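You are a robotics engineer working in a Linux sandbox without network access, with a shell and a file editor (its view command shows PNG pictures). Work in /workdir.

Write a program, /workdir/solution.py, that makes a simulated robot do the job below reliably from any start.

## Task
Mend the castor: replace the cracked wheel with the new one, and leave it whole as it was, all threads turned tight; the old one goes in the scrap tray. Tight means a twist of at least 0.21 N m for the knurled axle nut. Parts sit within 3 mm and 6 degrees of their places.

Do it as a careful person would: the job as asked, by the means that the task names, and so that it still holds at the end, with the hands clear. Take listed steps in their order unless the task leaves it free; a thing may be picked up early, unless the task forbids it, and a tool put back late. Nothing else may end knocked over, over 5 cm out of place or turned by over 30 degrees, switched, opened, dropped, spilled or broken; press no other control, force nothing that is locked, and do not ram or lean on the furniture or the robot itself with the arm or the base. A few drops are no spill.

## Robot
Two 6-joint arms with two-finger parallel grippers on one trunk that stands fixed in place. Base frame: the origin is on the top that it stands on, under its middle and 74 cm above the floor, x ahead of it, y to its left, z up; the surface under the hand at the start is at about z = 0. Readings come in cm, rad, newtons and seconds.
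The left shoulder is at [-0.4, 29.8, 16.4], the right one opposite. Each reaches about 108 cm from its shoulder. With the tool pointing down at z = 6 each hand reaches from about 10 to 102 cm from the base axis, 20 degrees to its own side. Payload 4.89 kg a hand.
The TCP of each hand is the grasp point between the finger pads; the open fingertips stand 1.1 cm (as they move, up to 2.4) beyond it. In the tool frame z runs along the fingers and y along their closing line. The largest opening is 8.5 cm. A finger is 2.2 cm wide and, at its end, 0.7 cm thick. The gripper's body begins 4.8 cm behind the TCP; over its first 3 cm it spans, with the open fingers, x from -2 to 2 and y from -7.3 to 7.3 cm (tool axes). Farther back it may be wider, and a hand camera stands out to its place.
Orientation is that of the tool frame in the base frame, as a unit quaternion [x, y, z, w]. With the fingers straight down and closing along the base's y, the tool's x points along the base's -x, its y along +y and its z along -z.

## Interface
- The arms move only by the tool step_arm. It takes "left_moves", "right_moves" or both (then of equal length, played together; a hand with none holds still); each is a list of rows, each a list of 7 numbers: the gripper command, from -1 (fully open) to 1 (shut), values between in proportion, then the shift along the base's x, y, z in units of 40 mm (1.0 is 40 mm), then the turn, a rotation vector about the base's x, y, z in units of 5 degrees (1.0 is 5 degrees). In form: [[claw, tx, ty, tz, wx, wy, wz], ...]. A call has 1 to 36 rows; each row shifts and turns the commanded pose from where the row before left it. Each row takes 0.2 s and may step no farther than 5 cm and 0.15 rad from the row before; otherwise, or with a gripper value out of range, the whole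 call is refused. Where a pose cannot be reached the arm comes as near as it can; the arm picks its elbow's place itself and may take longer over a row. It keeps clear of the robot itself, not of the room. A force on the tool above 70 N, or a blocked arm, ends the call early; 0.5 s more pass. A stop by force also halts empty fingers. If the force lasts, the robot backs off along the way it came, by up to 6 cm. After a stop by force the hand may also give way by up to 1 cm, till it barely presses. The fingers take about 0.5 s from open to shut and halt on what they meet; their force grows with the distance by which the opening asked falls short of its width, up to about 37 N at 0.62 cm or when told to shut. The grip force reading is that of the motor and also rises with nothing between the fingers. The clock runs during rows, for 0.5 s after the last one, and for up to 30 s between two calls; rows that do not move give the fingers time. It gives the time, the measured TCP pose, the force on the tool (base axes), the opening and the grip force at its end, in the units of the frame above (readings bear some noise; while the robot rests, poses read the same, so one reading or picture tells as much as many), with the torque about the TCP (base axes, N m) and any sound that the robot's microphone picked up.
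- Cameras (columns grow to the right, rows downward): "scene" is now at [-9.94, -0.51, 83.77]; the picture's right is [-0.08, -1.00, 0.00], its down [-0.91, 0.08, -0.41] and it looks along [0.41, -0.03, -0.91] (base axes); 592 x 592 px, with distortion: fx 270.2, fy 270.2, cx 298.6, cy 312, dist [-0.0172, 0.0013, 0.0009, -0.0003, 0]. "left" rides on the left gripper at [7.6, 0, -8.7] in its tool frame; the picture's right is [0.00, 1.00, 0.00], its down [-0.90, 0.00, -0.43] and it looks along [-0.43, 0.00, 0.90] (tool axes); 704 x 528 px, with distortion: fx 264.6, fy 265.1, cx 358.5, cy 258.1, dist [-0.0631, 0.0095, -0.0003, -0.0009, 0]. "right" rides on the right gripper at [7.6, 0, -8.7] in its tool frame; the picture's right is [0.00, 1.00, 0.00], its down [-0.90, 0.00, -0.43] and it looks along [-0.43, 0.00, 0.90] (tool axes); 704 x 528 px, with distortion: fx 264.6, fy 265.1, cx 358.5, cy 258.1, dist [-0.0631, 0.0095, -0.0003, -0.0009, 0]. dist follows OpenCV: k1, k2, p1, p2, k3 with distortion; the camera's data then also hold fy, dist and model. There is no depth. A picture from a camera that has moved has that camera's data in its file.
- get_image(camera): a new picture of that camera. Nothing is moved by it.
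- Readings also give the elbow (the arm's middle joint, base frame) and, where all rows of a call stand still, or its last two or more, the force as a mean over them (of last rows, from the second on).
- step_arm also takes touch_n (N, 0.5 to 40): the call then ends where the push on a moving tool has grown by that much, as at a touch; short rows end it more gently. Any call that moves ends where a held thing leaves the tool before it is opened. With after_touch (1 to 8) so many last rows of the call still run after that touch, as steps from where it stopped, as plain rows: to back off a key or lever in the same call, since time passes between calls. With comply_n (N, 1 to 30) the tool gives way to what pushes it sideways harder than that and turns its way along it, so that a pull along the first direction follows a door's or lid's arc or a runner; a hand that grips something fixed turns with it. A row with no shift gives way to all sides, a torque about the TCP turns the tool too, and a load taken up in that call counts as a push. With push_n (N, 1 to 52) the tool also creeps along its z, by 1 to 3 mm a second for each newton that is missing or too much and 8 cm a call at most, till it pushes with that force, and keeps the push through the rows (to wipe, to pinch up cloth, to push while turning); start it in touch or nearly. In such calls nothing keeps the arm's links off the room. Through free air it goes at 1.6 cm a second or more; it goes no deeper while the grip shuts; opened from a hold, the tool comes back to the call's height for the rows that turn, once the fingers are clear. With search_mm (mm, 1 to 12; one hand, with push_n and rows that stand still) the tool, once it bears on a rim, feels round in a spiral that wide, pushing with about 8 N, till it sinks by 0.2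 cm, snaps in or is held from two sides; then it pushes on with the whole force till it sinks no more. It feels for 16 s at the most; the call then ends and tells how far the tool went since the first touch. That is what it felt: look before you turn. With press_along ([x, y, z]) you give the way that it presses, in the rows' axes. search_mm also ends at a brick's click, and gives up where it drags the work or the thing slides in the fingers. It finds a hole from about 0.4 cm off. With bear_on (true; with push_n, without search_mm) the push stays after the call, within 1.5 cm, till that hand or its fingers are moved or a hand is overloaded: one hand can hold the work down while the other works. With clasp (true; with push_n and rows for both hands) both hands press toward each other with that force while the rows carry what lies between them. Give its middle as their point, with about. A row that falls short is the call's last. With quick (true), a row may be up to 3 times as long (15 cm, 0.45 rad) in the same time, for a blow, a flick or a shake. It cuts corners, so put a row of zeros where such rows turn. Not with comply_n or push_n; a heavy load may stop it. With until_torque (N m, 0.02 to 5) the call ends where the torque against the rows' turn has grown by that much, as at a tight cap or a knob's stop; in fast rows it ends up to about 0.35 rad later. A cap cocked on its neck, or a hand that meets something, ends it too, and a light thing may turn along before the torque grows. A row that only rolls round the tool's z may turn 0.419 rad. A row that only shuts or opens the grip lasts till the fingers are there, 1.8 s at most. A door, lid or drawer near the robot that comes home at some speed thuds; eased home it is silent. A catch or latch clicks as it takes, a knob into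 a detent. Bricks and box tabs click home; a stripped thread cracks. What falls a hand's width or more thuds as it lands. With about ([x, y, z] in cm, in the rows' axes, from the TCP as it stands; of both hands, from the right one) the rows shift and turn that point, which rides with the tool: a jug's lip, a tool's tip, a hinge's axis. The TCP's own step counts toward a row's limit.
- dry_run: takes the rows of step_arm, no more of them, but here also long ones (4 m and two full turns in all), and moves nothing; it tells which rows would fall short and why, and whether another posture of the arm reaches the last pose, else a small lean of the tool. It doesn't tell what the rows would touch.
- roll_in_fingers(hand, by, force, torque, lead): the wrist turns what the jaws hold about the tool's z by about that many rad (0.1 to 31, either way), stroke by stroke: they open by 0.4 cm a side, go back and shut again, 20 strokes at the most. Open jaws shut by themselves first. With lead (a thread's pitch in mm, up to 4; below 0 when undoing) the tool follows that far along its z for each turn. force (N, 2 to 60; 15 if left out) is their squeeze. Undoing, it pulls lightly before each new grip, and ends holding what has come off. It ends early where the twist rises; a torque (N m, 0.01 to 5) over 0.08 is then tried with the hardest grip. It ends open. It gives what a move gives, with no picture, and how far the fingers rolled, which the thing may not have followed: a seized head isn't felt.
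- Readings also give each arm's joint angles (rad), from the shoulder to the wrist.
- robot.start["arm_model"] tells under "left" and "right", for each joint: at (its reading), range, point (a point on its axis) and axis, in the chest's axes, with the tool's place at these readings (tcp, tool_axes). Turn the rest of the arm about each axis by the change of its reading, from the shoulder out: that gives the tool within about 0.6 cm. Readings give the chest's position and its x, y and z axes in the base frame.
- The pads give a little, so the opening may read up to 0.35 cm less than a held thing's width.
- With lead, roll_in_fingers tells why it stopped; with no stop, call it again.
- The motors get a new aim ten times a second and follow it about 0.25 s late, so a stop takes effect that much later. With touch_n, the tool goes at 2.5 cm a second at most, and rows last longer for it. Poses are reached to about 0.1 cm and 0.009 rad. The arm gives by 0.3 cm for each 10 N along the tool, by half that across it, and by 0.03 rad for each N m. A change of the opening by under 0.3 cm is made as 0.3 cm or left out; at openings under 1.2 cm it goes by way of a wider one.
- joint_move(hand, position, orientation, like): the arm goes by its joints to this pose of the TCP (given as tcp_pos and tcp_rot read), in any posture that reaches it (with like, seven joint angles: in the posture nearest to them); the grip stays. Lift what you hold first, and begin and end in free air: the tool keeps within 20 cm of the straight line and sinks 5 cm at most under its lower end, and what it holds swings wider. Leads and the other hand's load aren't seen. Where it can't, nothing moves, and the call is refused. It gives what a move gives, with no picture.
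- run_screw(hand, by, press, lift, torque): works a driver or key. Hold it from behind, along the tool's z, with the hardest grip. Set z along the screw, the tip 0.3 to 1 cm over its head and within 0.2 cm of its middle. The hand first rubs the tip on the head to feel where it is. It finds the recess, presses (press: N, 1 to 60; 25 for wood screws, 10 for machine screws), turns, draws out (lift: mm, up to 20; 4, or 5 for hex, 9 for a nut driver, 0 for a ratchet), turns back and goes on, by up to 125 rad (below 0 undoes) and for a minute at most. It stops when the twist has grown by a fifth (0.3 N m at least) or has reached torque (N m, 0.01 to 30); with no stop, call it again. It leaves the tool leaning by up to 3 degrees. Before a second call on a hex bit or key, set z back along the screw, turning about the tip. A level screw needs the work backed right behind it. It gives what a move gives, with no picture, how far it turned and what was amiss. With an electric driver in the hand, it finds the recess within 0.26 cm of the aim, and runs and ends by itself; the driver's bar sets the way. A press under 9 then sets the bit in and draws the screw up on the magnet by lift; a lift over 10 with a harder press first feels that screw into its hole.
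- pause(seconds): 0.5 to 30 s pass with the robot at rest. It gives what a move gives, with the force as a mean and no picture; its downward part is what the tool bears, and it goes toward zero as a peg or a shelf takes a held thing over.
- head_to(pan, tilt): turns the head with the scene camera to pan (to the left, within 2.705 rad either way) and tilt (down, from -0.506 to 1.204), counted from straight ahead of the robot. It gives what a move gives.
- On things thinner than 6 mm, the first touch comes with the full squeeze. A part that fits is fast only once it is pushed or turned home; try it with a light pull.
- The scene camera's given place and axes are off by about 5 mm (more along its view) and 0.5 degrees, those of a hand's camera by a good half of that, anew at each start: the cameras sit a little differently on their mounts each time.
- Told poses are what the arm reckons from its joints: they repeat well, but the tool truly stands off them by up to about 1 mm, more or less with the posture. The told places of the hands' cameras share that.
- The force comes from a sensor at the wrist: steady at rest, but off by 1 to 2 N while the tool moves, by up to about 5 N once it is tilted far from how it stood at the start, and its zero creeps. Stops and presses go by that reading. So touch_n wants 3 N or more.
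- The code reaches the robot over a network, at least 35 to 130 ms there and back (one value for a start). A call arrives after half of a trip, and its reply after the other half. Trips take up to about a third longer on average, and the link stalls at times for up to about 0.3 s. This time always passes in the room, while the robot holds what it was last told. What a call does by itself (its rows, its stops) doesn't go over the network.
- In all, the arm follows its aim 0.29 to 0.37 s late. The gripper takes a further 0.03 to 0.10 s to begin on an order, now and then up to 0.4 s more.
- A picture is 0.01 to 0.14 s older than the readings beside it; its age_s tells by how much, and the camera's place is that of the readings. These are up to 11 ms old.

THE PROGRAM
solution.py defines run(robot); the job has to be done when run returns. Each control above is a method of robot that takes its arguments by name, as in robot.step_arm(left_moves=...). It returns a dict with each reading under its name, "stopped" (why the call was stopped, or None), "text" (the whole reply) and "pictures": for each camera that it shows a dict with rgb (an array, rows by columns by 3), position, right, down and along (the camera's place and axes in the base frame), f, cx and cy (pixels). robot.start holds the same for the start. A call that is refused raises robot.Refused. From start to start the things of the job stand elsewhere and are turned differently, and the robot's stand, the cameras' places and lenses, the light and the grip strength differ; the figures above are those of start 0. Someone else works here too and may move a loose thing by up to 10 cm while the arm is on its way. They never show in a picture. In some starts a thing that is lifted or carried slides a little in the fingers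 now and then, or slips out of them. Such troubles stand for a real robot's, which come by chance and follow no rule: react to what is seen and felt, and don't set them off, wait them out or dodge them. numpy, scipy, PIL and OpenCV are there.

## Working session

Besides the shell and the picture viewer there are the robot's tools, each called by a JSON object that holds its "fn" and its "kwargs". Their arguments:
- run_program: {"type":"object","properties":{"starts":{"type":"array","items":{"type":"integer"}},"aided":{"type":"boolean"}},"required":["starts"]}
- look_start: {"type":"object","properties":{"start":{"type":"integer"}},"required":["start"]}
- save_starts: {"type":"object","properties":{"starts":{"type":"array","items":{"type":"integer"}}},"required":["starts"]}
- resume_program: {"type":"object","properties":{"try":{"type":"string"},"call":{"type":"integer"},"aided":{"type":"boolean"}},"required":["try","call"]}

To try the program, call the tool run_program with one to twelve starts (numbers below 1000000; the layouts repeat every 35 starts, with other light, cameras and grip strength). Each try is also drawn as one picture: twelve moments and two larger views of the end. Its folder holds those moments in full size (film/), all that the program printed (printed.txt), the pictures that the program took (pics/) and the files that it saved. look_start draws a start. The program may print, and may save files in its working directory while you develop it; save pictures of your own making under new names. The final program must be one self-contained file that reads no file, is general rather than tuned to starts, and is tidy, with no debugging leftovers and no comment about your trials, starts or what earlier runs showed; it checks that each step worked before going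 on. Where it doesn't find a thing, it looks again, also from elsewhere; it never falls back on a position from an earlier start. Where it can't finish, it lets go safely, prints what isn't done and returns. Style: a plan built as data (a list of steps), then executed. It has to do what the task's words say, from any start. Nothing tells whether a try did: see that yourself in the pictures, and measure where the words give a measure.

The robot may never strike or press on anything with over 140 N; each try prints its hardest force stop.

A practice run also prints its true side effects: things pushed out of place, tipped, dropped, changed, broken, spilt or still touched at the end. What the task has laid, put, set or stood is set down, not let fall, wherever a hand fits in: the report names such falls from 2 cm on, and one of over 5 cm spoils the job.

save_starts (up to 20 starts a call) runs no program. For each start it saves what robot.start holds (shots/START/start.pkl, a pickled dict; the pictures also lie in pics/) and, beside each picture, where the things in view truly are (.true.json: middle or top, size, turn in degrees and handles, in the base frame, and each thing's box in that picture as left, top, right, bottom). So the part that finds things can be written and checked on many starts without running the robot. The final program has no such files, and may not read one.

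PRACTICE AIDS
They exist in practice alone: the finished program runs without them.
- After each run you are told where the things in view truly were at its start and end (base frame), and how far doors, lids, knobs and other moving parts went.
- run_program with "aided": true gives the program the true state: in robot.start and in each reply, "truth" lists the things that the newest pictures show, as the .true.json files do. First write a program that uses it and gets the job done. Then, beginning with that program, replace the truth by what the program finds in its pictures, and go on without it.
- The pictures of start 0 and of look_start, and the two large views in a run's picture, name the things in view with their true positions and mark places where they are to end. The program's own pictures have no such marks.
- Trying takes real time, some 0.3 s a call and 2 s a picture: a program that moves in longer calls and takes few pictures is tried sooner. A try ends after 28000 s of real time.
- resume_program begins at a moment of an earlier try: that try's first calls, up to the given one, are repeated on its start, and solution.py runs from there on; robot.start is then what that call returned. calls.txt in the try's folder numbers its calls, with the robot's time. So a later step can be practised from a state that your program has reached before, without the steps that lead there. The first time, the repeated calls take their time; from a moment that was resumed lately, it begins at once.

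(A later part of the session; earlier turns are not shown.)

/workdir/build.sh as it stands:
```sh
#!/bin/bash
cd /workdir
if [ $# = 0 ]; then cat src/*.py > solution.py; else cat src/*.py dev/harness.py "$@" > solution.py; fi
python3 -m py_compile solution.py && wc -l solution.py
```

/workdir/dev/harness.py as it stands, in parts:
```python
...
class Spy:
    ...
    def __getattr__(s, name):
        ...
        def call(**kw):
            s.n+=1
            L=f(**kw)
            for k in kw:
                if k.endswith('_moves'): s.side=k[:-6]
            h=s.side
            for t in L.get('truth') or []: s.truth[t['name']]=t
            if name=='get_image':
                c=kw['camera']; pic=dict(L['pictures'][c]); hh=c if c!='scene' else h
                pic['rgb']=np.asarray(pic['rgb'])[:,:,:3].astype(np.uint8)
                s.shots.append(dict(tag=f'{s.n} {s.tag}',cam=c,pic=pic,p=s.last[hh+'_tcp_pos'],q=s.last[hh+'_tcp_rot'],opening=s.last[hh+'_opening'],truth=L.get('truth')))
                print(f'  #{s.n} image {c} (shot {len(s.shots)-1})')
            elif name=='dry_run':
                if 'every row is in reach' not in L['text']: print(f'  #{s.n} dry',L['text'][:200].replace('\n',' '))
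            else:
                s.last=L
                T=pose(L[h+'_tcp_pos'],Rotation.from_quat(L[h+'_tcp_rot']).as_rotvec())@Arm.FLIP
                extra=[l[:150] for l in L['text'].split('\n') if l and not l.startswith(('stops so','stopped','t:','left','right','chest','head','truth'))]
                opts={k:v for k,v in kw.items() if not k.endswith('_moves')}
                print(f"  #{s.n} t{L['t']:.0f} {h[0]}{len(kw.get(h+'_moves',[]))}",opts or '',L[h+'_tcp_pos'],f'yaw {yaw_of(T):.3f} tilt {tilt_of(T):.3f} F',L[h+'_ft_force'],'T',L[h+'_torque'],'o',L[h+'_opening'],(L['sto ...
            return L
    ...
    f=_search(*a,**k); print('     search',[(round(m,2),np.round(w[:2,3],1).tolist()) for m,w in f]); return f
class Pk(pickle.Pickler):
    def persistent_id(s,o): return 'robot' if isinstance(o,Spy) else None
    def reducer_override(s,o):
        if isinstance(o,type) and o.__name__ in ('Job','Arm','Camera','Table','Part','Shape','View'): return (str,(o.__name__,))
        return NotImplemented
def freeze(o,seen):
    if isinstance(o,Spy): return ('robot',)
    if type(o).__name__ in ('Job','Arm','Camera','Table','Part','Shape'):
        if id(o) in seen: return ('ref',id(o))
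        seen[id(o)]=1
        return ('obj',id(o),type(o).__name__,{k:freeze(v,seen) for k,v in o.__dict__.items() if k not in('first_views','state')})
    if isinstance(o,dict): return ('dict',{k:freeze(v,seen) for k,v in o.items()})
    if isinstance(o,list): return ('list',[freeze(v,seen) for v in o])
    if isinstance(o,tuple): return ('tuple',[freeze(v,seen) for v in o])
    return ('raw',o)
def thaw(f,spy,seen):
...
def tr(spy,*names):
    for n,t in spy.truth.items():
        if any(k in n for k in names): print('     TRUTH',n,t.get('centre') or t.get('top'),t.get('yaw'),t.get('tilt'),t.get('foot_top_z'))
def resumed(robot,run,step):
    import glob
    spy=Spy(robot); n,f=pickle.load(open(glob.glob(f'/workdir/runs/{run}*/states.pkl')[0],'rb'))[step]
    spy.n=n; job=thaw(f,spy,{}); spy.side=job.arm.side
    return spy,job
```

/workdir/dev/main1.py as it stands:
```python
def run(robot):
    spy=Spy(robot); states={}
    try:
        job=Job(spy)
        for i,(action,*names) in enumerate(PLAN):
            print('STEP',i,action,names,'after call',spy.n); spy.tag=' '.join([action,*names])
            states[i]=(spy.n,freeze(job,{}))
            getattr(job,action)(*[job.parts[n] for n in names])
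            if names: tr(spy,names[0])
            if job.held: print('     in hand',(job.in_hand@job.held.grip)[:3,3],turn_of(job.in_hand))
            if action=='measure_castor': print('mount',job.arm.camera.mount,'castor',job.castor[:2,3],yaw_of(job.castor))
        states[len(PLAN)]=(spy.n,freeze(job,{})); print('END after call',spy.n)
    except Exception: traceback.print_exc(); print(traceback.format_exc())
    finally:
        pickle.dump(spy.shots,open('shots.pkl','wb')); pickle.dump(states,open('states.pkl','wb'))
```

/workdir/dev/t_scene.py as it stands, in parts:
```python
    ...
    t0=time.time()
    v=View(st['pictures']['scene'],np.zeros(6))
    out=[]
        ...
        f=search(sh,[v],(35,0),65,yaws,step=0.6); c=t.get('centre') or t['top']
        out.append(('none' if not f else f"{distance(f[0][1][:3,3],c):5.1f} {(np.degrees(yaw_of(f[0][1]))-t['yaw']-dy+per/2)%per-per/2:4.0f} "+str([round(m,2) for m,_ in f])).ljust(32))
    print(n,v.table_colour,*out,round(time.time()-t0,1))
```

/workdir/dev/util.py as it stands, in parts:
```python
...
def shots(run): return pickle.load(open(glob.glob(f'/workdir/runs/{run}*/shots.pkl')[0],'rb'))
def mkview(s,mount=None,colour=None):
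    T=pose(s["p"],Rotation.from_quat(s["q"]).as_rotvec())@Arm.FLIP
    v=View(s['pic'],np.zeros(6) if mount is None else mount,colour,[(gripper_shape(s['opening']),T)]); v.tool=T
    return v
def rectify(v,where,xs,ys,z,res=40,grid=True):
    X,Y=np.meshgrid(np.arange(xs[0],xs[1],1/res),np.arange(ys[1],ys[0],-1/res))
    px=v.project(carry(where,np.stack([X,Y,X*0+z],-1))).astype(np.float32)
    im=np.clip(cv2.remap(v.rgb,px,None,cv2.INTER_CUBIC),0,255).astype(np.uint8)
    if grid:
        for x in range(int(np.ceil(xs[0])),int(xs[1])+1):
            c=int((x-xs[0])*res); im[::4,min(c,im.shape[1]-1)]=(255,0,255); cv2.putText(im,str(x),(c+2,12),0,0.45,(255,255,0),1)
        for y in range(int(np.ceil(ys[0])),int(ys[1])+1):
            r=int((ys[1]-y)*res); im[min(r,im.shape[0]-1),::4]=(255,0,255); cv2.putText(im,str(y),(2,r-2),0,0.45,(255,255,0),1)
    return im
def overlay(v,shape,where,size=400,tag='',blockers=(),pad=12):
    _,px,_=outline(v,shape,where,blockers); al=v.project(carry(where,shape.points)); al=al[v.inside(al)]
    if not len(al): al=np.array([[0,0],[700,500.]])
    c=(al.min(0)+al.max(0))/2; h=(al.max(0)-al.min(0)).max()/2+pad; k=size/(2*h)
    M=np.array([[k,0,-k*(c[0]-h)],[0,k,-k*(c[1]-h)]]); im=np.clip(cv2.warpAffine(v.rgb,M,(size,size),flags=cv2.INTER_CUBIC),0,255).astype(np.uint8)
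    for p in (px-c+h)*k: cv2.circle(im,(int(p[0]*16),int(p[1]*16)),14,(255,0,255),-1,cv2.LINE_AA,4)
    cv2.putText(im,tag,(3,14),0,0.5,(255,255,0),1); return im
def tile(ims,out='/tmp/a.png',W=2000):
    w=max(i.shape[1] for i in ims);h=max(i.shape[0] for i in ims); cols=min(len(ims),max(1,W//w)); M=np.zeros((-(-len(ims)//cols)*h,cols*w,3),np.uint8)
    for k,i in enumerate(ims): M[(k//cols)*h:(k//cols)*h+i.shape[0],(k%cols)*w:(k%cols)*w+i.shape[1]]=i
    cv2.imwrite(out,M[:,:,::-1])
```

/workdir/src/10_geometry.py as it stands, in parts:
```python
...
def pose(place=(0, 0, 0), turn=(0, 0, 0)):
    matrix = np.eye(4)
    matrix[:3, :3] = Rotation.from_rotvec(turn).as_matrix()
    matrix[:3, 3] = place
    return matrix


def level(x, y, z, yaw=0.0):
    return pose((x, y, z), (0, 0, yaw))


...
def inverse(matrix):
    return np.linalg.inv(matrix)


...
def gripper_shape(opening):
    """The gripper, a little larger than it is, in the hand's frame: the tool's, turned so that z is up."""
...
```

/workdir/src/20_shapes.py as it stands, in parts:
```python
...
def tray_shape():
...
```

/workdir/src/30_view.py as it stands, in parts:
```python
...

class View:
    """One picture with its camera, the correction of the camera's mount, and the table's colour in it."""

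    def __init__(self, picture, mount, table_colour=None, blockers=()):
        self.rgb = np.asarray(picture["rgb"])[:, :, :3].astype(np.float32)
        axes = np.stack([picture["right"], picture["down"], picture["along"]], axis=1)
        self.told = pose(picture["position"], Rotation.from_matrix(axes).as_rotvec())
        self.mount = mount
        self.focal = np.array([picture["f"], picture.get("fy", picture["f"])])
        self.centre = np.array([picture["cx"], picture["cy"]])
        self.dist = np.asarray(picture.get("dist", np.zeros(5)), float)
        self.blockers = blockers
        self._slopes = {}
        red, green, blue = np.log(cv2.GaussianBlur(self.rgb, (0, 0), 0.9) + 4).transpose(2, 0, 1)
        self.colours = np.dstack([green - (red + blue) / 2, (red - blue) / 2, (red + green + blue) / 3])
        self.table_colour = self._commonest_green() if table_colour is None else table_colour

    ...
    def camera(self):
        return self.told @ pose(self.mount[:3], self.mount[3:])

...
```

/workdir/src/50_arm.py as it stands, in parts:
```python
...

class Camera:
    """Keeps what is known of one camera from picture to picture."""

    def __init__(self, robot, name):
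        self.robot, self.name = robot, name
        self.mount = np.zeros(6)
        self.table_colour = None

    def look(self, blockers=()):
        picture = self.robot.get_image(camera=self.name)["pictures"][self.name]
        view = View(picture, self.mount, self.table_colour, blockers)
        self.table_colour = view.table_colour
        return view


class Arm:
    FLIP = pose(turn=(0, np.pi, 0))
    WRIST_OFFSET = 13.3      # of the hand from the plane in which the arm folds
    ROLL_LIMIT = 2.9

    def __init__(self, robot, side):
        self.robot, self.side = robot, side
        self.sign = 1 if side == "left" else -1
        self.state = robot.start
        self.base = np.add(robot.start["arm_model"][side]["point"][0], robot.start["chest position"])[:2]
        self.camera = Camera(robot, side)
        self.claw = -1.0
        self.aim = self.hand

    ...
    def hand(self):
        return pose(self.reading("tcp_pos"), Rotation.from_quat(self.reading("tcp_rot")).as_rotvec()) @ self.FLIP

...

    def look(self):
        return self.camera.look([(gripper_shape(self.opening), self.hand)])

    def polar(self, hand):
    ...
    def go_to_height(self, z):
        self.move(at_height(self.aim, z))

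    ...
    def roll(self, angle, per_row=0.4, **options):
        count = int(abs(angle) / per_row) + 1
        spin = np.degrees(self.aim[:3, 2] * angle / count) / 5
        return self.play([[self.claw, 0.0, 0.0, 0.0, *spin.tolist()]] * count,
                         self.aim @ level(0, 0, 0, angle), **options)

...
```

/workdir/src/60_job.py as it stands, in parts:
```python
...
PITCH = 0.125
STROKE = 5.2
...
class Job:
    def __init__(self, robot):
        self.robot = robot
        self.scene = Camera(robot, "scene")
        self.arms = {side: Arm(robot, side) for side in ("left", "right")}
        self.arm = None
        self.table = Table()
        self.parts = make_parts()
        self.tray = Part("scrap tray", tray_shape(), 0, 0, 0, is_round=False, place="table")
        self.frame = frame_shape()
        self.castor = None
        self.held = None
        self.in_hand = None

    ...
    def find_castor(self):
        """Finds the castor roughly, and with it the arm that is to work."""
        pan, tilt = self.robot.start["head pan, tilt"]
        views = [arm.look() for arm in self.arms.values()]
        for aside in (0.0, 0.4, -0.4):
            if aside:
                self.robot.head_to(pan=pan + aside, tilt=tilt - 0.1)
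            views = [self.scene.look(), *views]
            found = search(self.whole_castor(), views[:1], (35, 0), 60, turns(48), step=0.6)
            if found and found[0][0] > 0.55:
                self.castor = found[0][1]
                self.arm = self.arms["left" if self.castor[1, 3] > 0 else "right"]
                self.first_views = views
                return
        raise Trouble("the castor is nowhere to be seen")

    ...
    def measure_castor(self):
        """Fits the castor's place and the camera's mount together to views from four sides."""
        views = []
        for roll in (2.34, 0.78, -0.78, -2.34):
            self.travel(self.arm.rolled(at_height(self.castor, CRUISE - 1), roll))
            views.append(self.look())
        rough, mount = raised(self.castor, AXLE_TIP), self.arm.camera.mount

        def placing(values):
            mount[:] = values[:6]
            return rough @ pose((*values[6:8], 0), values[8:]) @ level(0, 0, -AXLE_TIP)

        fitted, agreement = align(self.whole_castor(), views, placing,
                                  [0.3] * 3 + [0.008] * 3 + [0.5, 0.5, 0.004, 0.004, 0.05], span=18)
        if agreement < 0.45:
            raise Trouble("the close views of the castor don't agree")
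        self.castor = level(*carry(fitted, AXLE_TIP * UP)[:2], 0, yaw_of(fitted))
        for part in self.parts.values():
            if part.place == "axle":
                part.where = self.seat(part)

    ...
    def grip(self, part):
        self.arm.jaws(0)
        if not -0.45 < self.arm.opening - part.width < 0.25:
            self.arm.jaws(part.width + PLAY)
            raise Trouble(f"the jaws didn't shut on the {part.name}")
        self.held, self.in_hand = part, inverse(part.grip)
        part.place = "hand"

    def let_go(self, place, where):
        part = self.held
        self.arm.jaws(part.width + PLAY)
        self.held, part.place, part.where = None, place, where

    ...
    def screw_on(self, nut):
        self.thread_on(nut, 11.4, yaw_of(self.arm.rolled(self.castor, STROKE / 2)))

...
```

View /tmp/a.png

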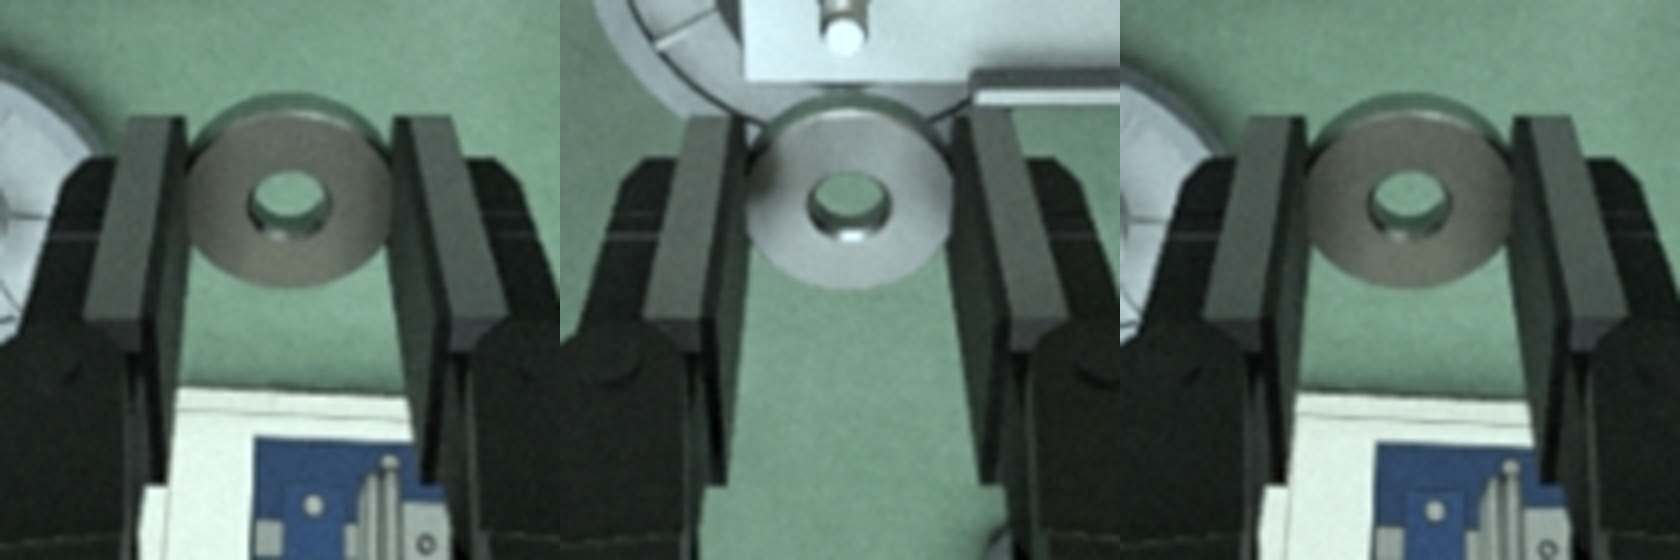

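```bash
cd /workdir && python3 - <<'E'
p='src/30_view.py'; s=open(p).read()
s=s.replace('''    """One picture with its camera, the correction of the camera's mount, and the table's colour in it."""

    def __init__(self, picture, mount, table_colour=None, blockers=()):
        self.rgb = np.asarray(picture["rgb"])[:, :, :3].astype(np.float32)
        axes = np.stack([picture["right"], picture["down"], picture["along"]], axis=1)
        self.told = pose(picture["position"], Rotation.from_matrix(axes).as_rotvec())
        self.mount = mount
''','''    """One picture, the camera's nominal pose and its correction, and the table's colour in that camera."""

    def __init__(self, picture, nominal, correction, table_colour=None, blockers=()):
        self.rgb = np.asarray(picture["rgb"])[:, :, :3].astype(np.float32)
        self.nominal, self.correction = nominal, correction
''')
s=s.replace("return self.told @ pose(self.mount[:3], self.mount[3:])","return self.nominal @ pose(self.correction[:3], self.correction[3:])")
s=s.replace('''class View:''','''def told_pose(picture):
    axes = np.stack([picture["right"], picture["down"], picture["along"]], axis=1)
    return pose(picture["position"], Rotation.from_matrix(axes).as_rotvec())


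class View:''')
open(p,'w').write(s)
p='src/50_arm.py'; s=open(p).read()
i=s.index('class Camera'); j=s.index('class Arm')
s=s[:i]+s[j:]
s=s.replace('''        self.camera = Camera(robot, side)
''','''        self.mount = self.table_colour = None
        self.mount_correction = np.zeros(6)
''')
s=s.replace('''        return self.camera.look([(gripper_shape(self.opening), self.hand)])
''','''        """A view from the hand's camera, which is taken to be fixed to the hand."""
        self.state = self.robot.get_image(camera=self.side)
        picture = self.state["pictures"][self.side]
        if self.mount is None:
            self.mount = inverse(self.hand) @ told_pose(picture)
        view = View(picture, self.hand @ self.mount, self.mount_correction, self.table_colour,
                    [(gripper_shape(self.opening), self.hand)])
        self.table_colour = view.table_colour
        return view
''')
open(p,'w').write(s)
p='src/60_job.py'; s=open(p).read()
s=s.replace('''        self.scene = Camera(robot, "scene")
''','')
s=s.replace("self.scene.look()","self.overview()").replace("self.arm.camera.mount","self.arm.mount_correction")
s=s.replace('''    def look(self):
''','''    def overview(self):
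        picture = self.robot.get_image(camera="scene")["pictures"]["scene"]
        return View(picture, told_pose(picture), np.zeros(6))

    def look(self):
''')
open(p,'w').write(s)
p='dev/util.py'; s=open(p).read()
i=s.index('def mkview'); j=s.index('def rectify')
s=s[:i]+'''def hand_of(s): return pose(s["p"],Rotation.from_quat(s["q"]).as_rotvec())@Arm.FLIP
def mkview(s,arm=None,colour=None,mount=None,corr=None):
    if s.get('cam')=='scene': return View(s['pic'],told_pose(s['pic']),np.zeros(6))
    T=hand_of(s)
    if arm is not None: mount,corr,colour=arm.mount,arm.mount_correction,arm.table_colour
    v=View(s['pic'],told_pose(s['pic']) if mount is None else T@mount,np.zeros(6) if corr is None else corr,colour,[(gripper_shape(s['opening']),T)]); v.tool=T
    return v
def job_of(run,step=None):
    g=sys.modules[__name__].__dict__; src=open('/workdir/dev/harness.py').read()
    exec(src[src.index('def thaw'):src.index('def tr(')],g)
    st=pickle.load(open(glob.glob(f'/workdir/runs/{run}*/states.pkl')[0],'rb'))
    class S: start={}
    return thaw(st[max(st) if step is None else step][1],S,{})
'''+s[j:]
open(p,'w').write(s)
p='dev/harness.py'; s=open(p).read()
s=s.replace("p=s.last[hh+'_tcp_pos'],q=s.last[hh+'_tcp_rot'],opening=s.last[hh+'_opening']","p=L[hh+'_tcp_pos'],q=L[hh+'_tcp_rot'],opening=L[hh+'_opening']")
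i=s.index('class Pk'); j=s.index('def freeze'); s=s[:i]+s[j:]
open(p,'w').write(s)
E
sed -i 's/job.arm.camera.mount/job.arm.mount_correction/' dev/main1.py; sed -i "s/View(st\['pictures'\]\['scene'\],np.zeros(6))/View(st['pictures']['scene'],told_pose(st['pictures']['scene']),np.zeros(6))/; s/distance(f\[0\]\[1\]\[:3,3\],c)/distance(f[0][1],level(*c))/" dev/t_scene.py
python3 - <<'E'
import sys; sys.path.insert(0,'/workdir/dev')
from util import *
S=shots('010'); S7=shots('007'); m=np.array([-0.193,-0.136,-0.043,-0.004,0.003,0.003])
W=level(8.1-.1,13.1+.14,0,np.pi/4); ims=[]
for s in [S[3],S[13]]+[s for s in S7 if s['tag'] in('cracked_laid','cracked_down')]:
    v=mkview(s,corr=m); ims.append(overlay(v,tray_shape(),W,size=640))
v=mkview([s for s in S7 if s['tag']=='cracked_laid'][0],corr=m)
ims.append(rectify(v,W,(-10,10),(-10,10),4,32)); ims.append(rectify(v,W,(-10,10),(-10,10),.4,32))
tile(ims)
E
```

```text
(no output)
```

View /tmp/a.png

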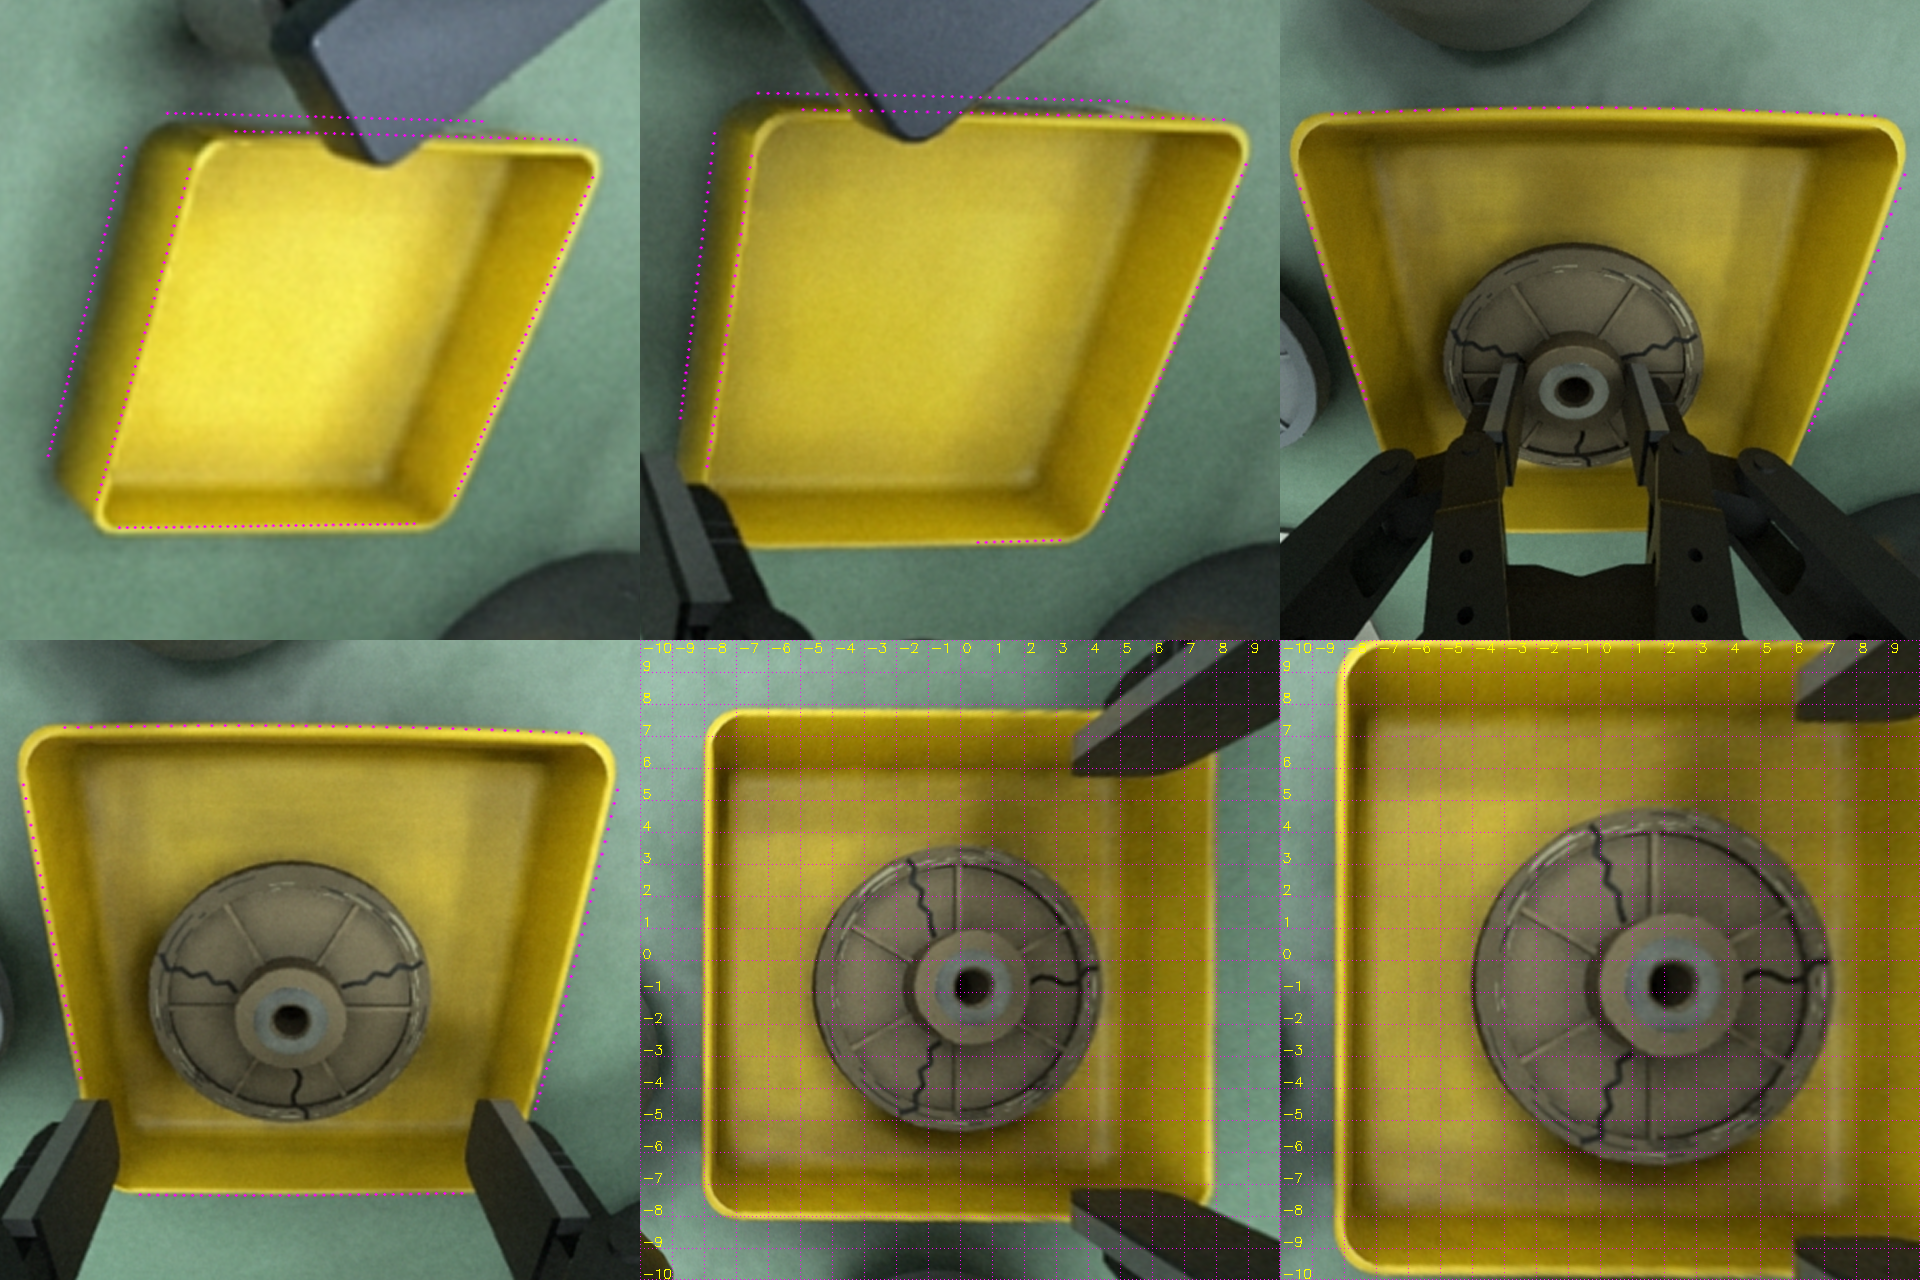

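```bash
cd /workdir && cat > dev/x1.py <<'E'
class Camera: pass
def run(robot):
    spy,job=resumed(robot,'010',5)
    a=job.arm; a.mount=None; a.table_colour=a.camera.table_colour; a.mount_correction=np.zeros(6)
    nut=job.parts['nut']
    try:
        a.look(); 
        a.mount=pose((-7.63,0,8.635),(1.975,1.9745,0.447)); a.mount_correction=a.camera.mount; job.castor=level(-0.02,-0.1,0)@job.castor
        job.screw_on(nut); a.look(); tr(spy,'nut')
        z=a.aim[2,3]
        for k in range(12):
            a.go_to_height(z-0.1)
            hit=a.roll(-STROKE,per_row=0.4 if k<6 else 0.1,until_torque=0.12)
            spy.pause(seconds=.5); a.look(); tr(spy,'nut')
            if hit: print(a.state['text']); break
            z-=STROKE/2/np.pi*PITCH
            a.go_to_height(z); job.let_go('axle',nut.where); a.roll(STROKE); job.grip(nut)
        for k in range(10):
            a.roll(-0.03); spy.pause(seconds=.5); a.look(); tr(spy,'nut')
    except Exception: print(traceback.format_exc())
    finally:
        pickle.dump(spy.shots,open('shots.pkl','wb'))
E
./build.sh dev/x1.py
```

```text
1165 solution.py
```

{"fn": "resume_program", "kwargs": {"try": "010_start0", "call": 80, "aided": true}}

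```text
start 0: the program ran to its end; ended at 146 s after 1 calls; force stops 0; side effects: castor nut is still touched; picture: runs/013_start0/film.png
truly, at the start (base frame, cm): new wheel middle [55.9, -29.0, 1.4], turned -50.0 degrees; brake block middle [29.1, -14.7, 6.0], turned -45.0 degrees; outer wheel middle [28.3, -15.6, 7.7], turned -45.0 degrees; thread guard middle [28.3, -15.6, 8.8], turned -45.0 degrees; fork plate middle [31.0, -12.8, 10.2], turned -45.0 degrees; thick washer middle [28.3, -15.6, 10.4], turned -45.0 degrees; knurled axle nut middle [28.3, -15.6, 11.4], turned -45.0 degrees; cracked wheel middle [28.3, -15.6, 4.3], turned -45.0 degrees; scrap tray top [8.1, 13.1, 0.4], turned -45.0 degrees; leaflet middle [50.8, 2.6, 13.3], turned -48.0 degrees
truly, at the end (base frame, cm): new wheel middle [55.9, -29.0, 1.4], turned -50.0 degrees; outer wheel middle [28.3, -15.6, 7.7], turned -45.0 degrees; thread guard middle [28.3, -15.6, 8.8], turned -45.0 degrees; fork plate middle [31.0, -12.8, 10.2], turned -45.0 degrees; thick washer middle [28.3, -15.6, 10.4], turned -45.0 degrees; knurled axle nut middle [28.3, -15.4, 16.2], turned 106.0 degrees; cracked wheel middle [28.3, -15.6, 4.3], turned -45.0 degrees; scrap tray top [8.1, 13.1, 0.4], turned -45.0 degrees; leaflet middle [50.8, 2.6, 13.3], turned -48.0 degrees; scrap tray middle [8.1, 13.1, 2.0], turned -45.0 degrees
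Traceback (most recent call last):
  File "solution.py", line 1150, in run
    a.look();
    ~~~~~~^^
  File "solution.py", line 556, in look
    self.state = self.robot.get_image(camera=self.side)
                 ~~~~~~~~~~~~~~~~~~~~^^^^^^^^^^^^^^^^^^
  File "solution.py", line 1093, in call
    s.shots.append(dict(tag=f'{s.n} {s.tag}',cam=c,pic=pic,p=L[hh+'_tcp_pos'],q=L[hh+'_tcp_rot'],opening=L[hh+'_opening'],truth=L.get('truth')))
                                                             ~^^^^^^^^^^^^^^^
KeyError: 'right_tcp_pos'
```

```bash
cd /workdir && grep -v image runs/013*/printed.txt | cut -c1-330
```

```text
Traceback (most recent call last):
  File "solution.py", line 1150, in run
    a.look();
    ~~~~~~^^
  File "solution.py", line 556, in look
  File "solution.py", line 1093, in call
    s.shots.append(dict(tag=f'{s.n} {s.tag}',cam=c,pic=pic,p=L[hh+'_tcp_pos'],q=L[hh+'_tcp_rot'],opening=L[hh+'_opening'],truth=L.get('truth')))
                                                             ~^^^^^^^^^^^^^^^
KeyError: 'right_tcp_pos'
```

```bash
cd /workdir && python3 - <<'E'
p='src/50_arm.py'; s=open(p).read()
s=s.replace('''        self.state = self.robot.get_image(camera=self.side)
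        picture = self.state["pictures"][self.side]
''','''        self.rest()
        picture = self.robot.get_image(camera=self.side)["pictures"][self.side]
''')
s=s.replace('''    def look(self):''','''    def rest(self, seconds=0.5):
        self.state = self.robot.pause(seconds=seconds)

    def look(self):''')
open(p,'w').write(s)
p='dev/harness.py'; s=open(p).read()
s=s.replace("p=L[hh+'_tcp_pos'],q=L[hh+'_tcp_rot'],opening=L[hh+'_opening']","p=s.last[hh+'_tcp_pos'],q=s.last[hh+'_tcp_rot'],opening=s.last[hh+'_opening']")
s=s.replace("spy.side=job.arm.side\n","spy.side=job.arm.side\n    job.arm.rest(); spy.n=n\n    for a in job.arms.values(): a.state=job.arm.state\n")
open(p,'w').write(s)
E
sed -i 's/spy.pause(seconds=.5); a.look()/a.look()/' dev/x1.py; ./build.sh dev/x1.py
```

```text
1170 solution.py
```

{"fn": "resume_program", "kwargs": {"try": "010_start0", "call": 80, "aided": true}}

```text
start 0: the program ran to its end; ended at 295 s after 103 calls; force stops 0; side effects: castor nut is still touched; picture: runs/014_start0/film.png
truly, at the start (base frame, cm): new wheel middle [55.9, -29.0, 1.4], turned -50.0 degrees; brake block middle [29.1, -14.7, 6.0], turned -45.0 degrees; outer wheel middle [28.3, -15.6, 7.7], turned -45.0 degrees; thread guard middle [28.3, -15.6, 8.8], turned -45.0 degrees; fork plate middle [31.0, -12.8, 10.2], turned -45.0 degrees; thick washer middle [28.3, -15.6, 10.4], turned -45.0 degrees; knurled axle nut middle [28.3, -15.6, 11.4], turned -45.0 degrees; cracked wheel middle [28.3, -15.6, 4.3], turned -45.0 degrees; scrap tray top [8.1, 13.1, 0.4], turned -45.0 degrees; leaflet middle [50.8, 2.6, 13.3], turned -48.0 degrees
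truly, at the end (base frame, cm): new wheel middle [55.9, -29.0, 1.4], turned -50.0 degrees; brake block middle [29.1, -14.7, 6.0], turned -45.0 degrees; outer wheel middle [28.3, -15.6, 7.7], turned -45.0 degrees; thread guard middle [28.3, -15.6, 8.8], turned -45.0 degrees; fork plate middle [31.0, -12.8, 10.2], turned -45.0 degrees; thick washer middle [28.3, -15.6, 10.4], turned -45.0 degrees; knurled axle nut middle [28.3, -15.6, 11.4], turned 3.0 degrees; cracked wheel middle [28.3, -15.6, 4.3], turned -45.0 degrees; scrap tray top [8.1, 13.1, 0.4], turned -45.0 degrees; leaflet middle [50.8, 2.6, 13.3], turned -48.0 degrees; scrap tray middle [8.1, 13.1, 2.0], turned -45.0 degrees
[28.2, -15.57, 13.5] yaw 0.110 tilt 0.004 F [0.5, 0.4, 0.3] T [0.1, 0.04, 0.16] o 2.92  
  #161 image right (shot 13)
     TRUTH knurled axle nut [28.3, -15.6, 11.4] 10.0 0 [10.6, 12.2]
  #162 t280 r1  [28.2, -15.57, 13.49] yaw 0.084 tilt 0.004 F [0.6, 0.4, 0.5] T [0.05, 0.04, 0.37] o 2.92  
  #163 t281 r0 {'seconds': 0.5} [28.2, -15.57, 13.49] yaw 0.082 tilt 0.004 F [0.7, 0.9, 0.8] T [-0.3, 0.04, 0.36] o 2.92  
  #164 image right (shot 14)
     TRUTH knurled axle nut [28.3, -15.6, 11.4] 9.0 0 [10.6, 12.2]
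  #165 t282 r1  [28.2, -15.57, 13.49] yaw 0.056 tilt 0.004 F [-0.8, -1.1, 2.2] T [0.16, -0.03, 0.39] o 2.92  
  #166 t284 r0 {'seconds': 0.5} [28.2, -15.57, 13.49] yaw 0.050 tilt 0.004 F [0.5, 0.4, 0.5] T [0.08, 0.0, 0.32] o 2.92  
  #167 image right (shot 15)
     TRUTH knurled axle nut [28.3, -15.6, 11.4] 7.0 0 [10.6, 12.2]
  #168 t285 r1  [28.2, -15.57, 13.49] yaw 0.028 tilt 0.004 F [0.6, 0.2, 1.0] T [-0.28, 0.07, 0.45] o 2.92  
  #169 t286 r0 {'seconds': 0.5} [28.2, -15.57, 13.49] yaw 0.024 tilt 0.004 F [1.4, 1.1, 0.7] T [-0.32, 0.12, 0.42] o 2.92  
  #170 image right (shot 16)
     TRUTH knurled axle nut [28.3, -15.6, 11.4] 6.0 0 [10.6, 12.2]
  #171 t287 r1  [28.2, -15.57, 13.48] yaw -0.004 tilt 0.004 F [0.5, -0.3, 0.8] T [0.08, 0.02, 0.55] o 2.92  
  #172 t288 r0 {'seconds': 0.5} [28.2, -15.57, 13.48] yaw -0.008 tilt 0.004 F [-0.5, -1.2, 2.1] T [0.22, -0.02, 0.23] o 2.92  
  #173 image right (shot 17)
     TRUTH knurled axle nut [28.3, -15.6, 11.4] 4.0 0 [10.6, 12.2]
  #174 t289 r1  [28.2, -15.57, 13.48] yaw -0.034 tilt 0.004 F [0.6, -0.1, 1.2] T [-0.06, 0.05, 0.53] o 2.92  
  #175 t290 r0 {'seconds': 0.5} [28.19, -15.57, 13.47] yaw -0.038 tilt 0.003 F [1.5, 0.9, 0.6] T [-0.16, 0.08, 0.45] o 2.92  
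  #176 image right (shot 18)
     TRUTH knurled axle nut [28.3, -15.6, 11.4] 4.0 0 [10.6, 12.2]
  #177 t292 r1  [28.19, -15.57, 13.47] yaw -0.060 tilt 0.003 F [0.4, -0.4, 0.9] T [-0.01, 0.02, 0.52] o 2.92  
  #178 t293 r0 {'seconds': 0.5} [28.18, -15.57, 13.47] yaw -0.068 tilt 0.003 F [-1.1, -1.4, 2.7] T [0.05, -0.02, 0.31] o 2.96  
  #179 image right (shot 19)
     TRUTH knurled axle nut [28.3, -15.6, 11.4] 4.0 0 [10.6, 12.2]
  #180 t294 r1  [28.18, -15.57, 13.46] yaw -0.094 tilt 0.002 F [0.7, -0.6, 0.9] T [0.01, 0.08, 0.5] o 2.96  
  #181 t295 r0 {'seconds': 0.5} [28.17, -15.57, 13.46] yaw -0.102 tilt 0.000 F [-0.5, -1.0, 2.0] T [-0.07, 0.08, 0.28] o 2.96  
  #182 image right (shot 20)
     TRUTH knurled axle nut [28.3, -15.6, 11.4] 3.0 0 [10.6, 12.2]
```

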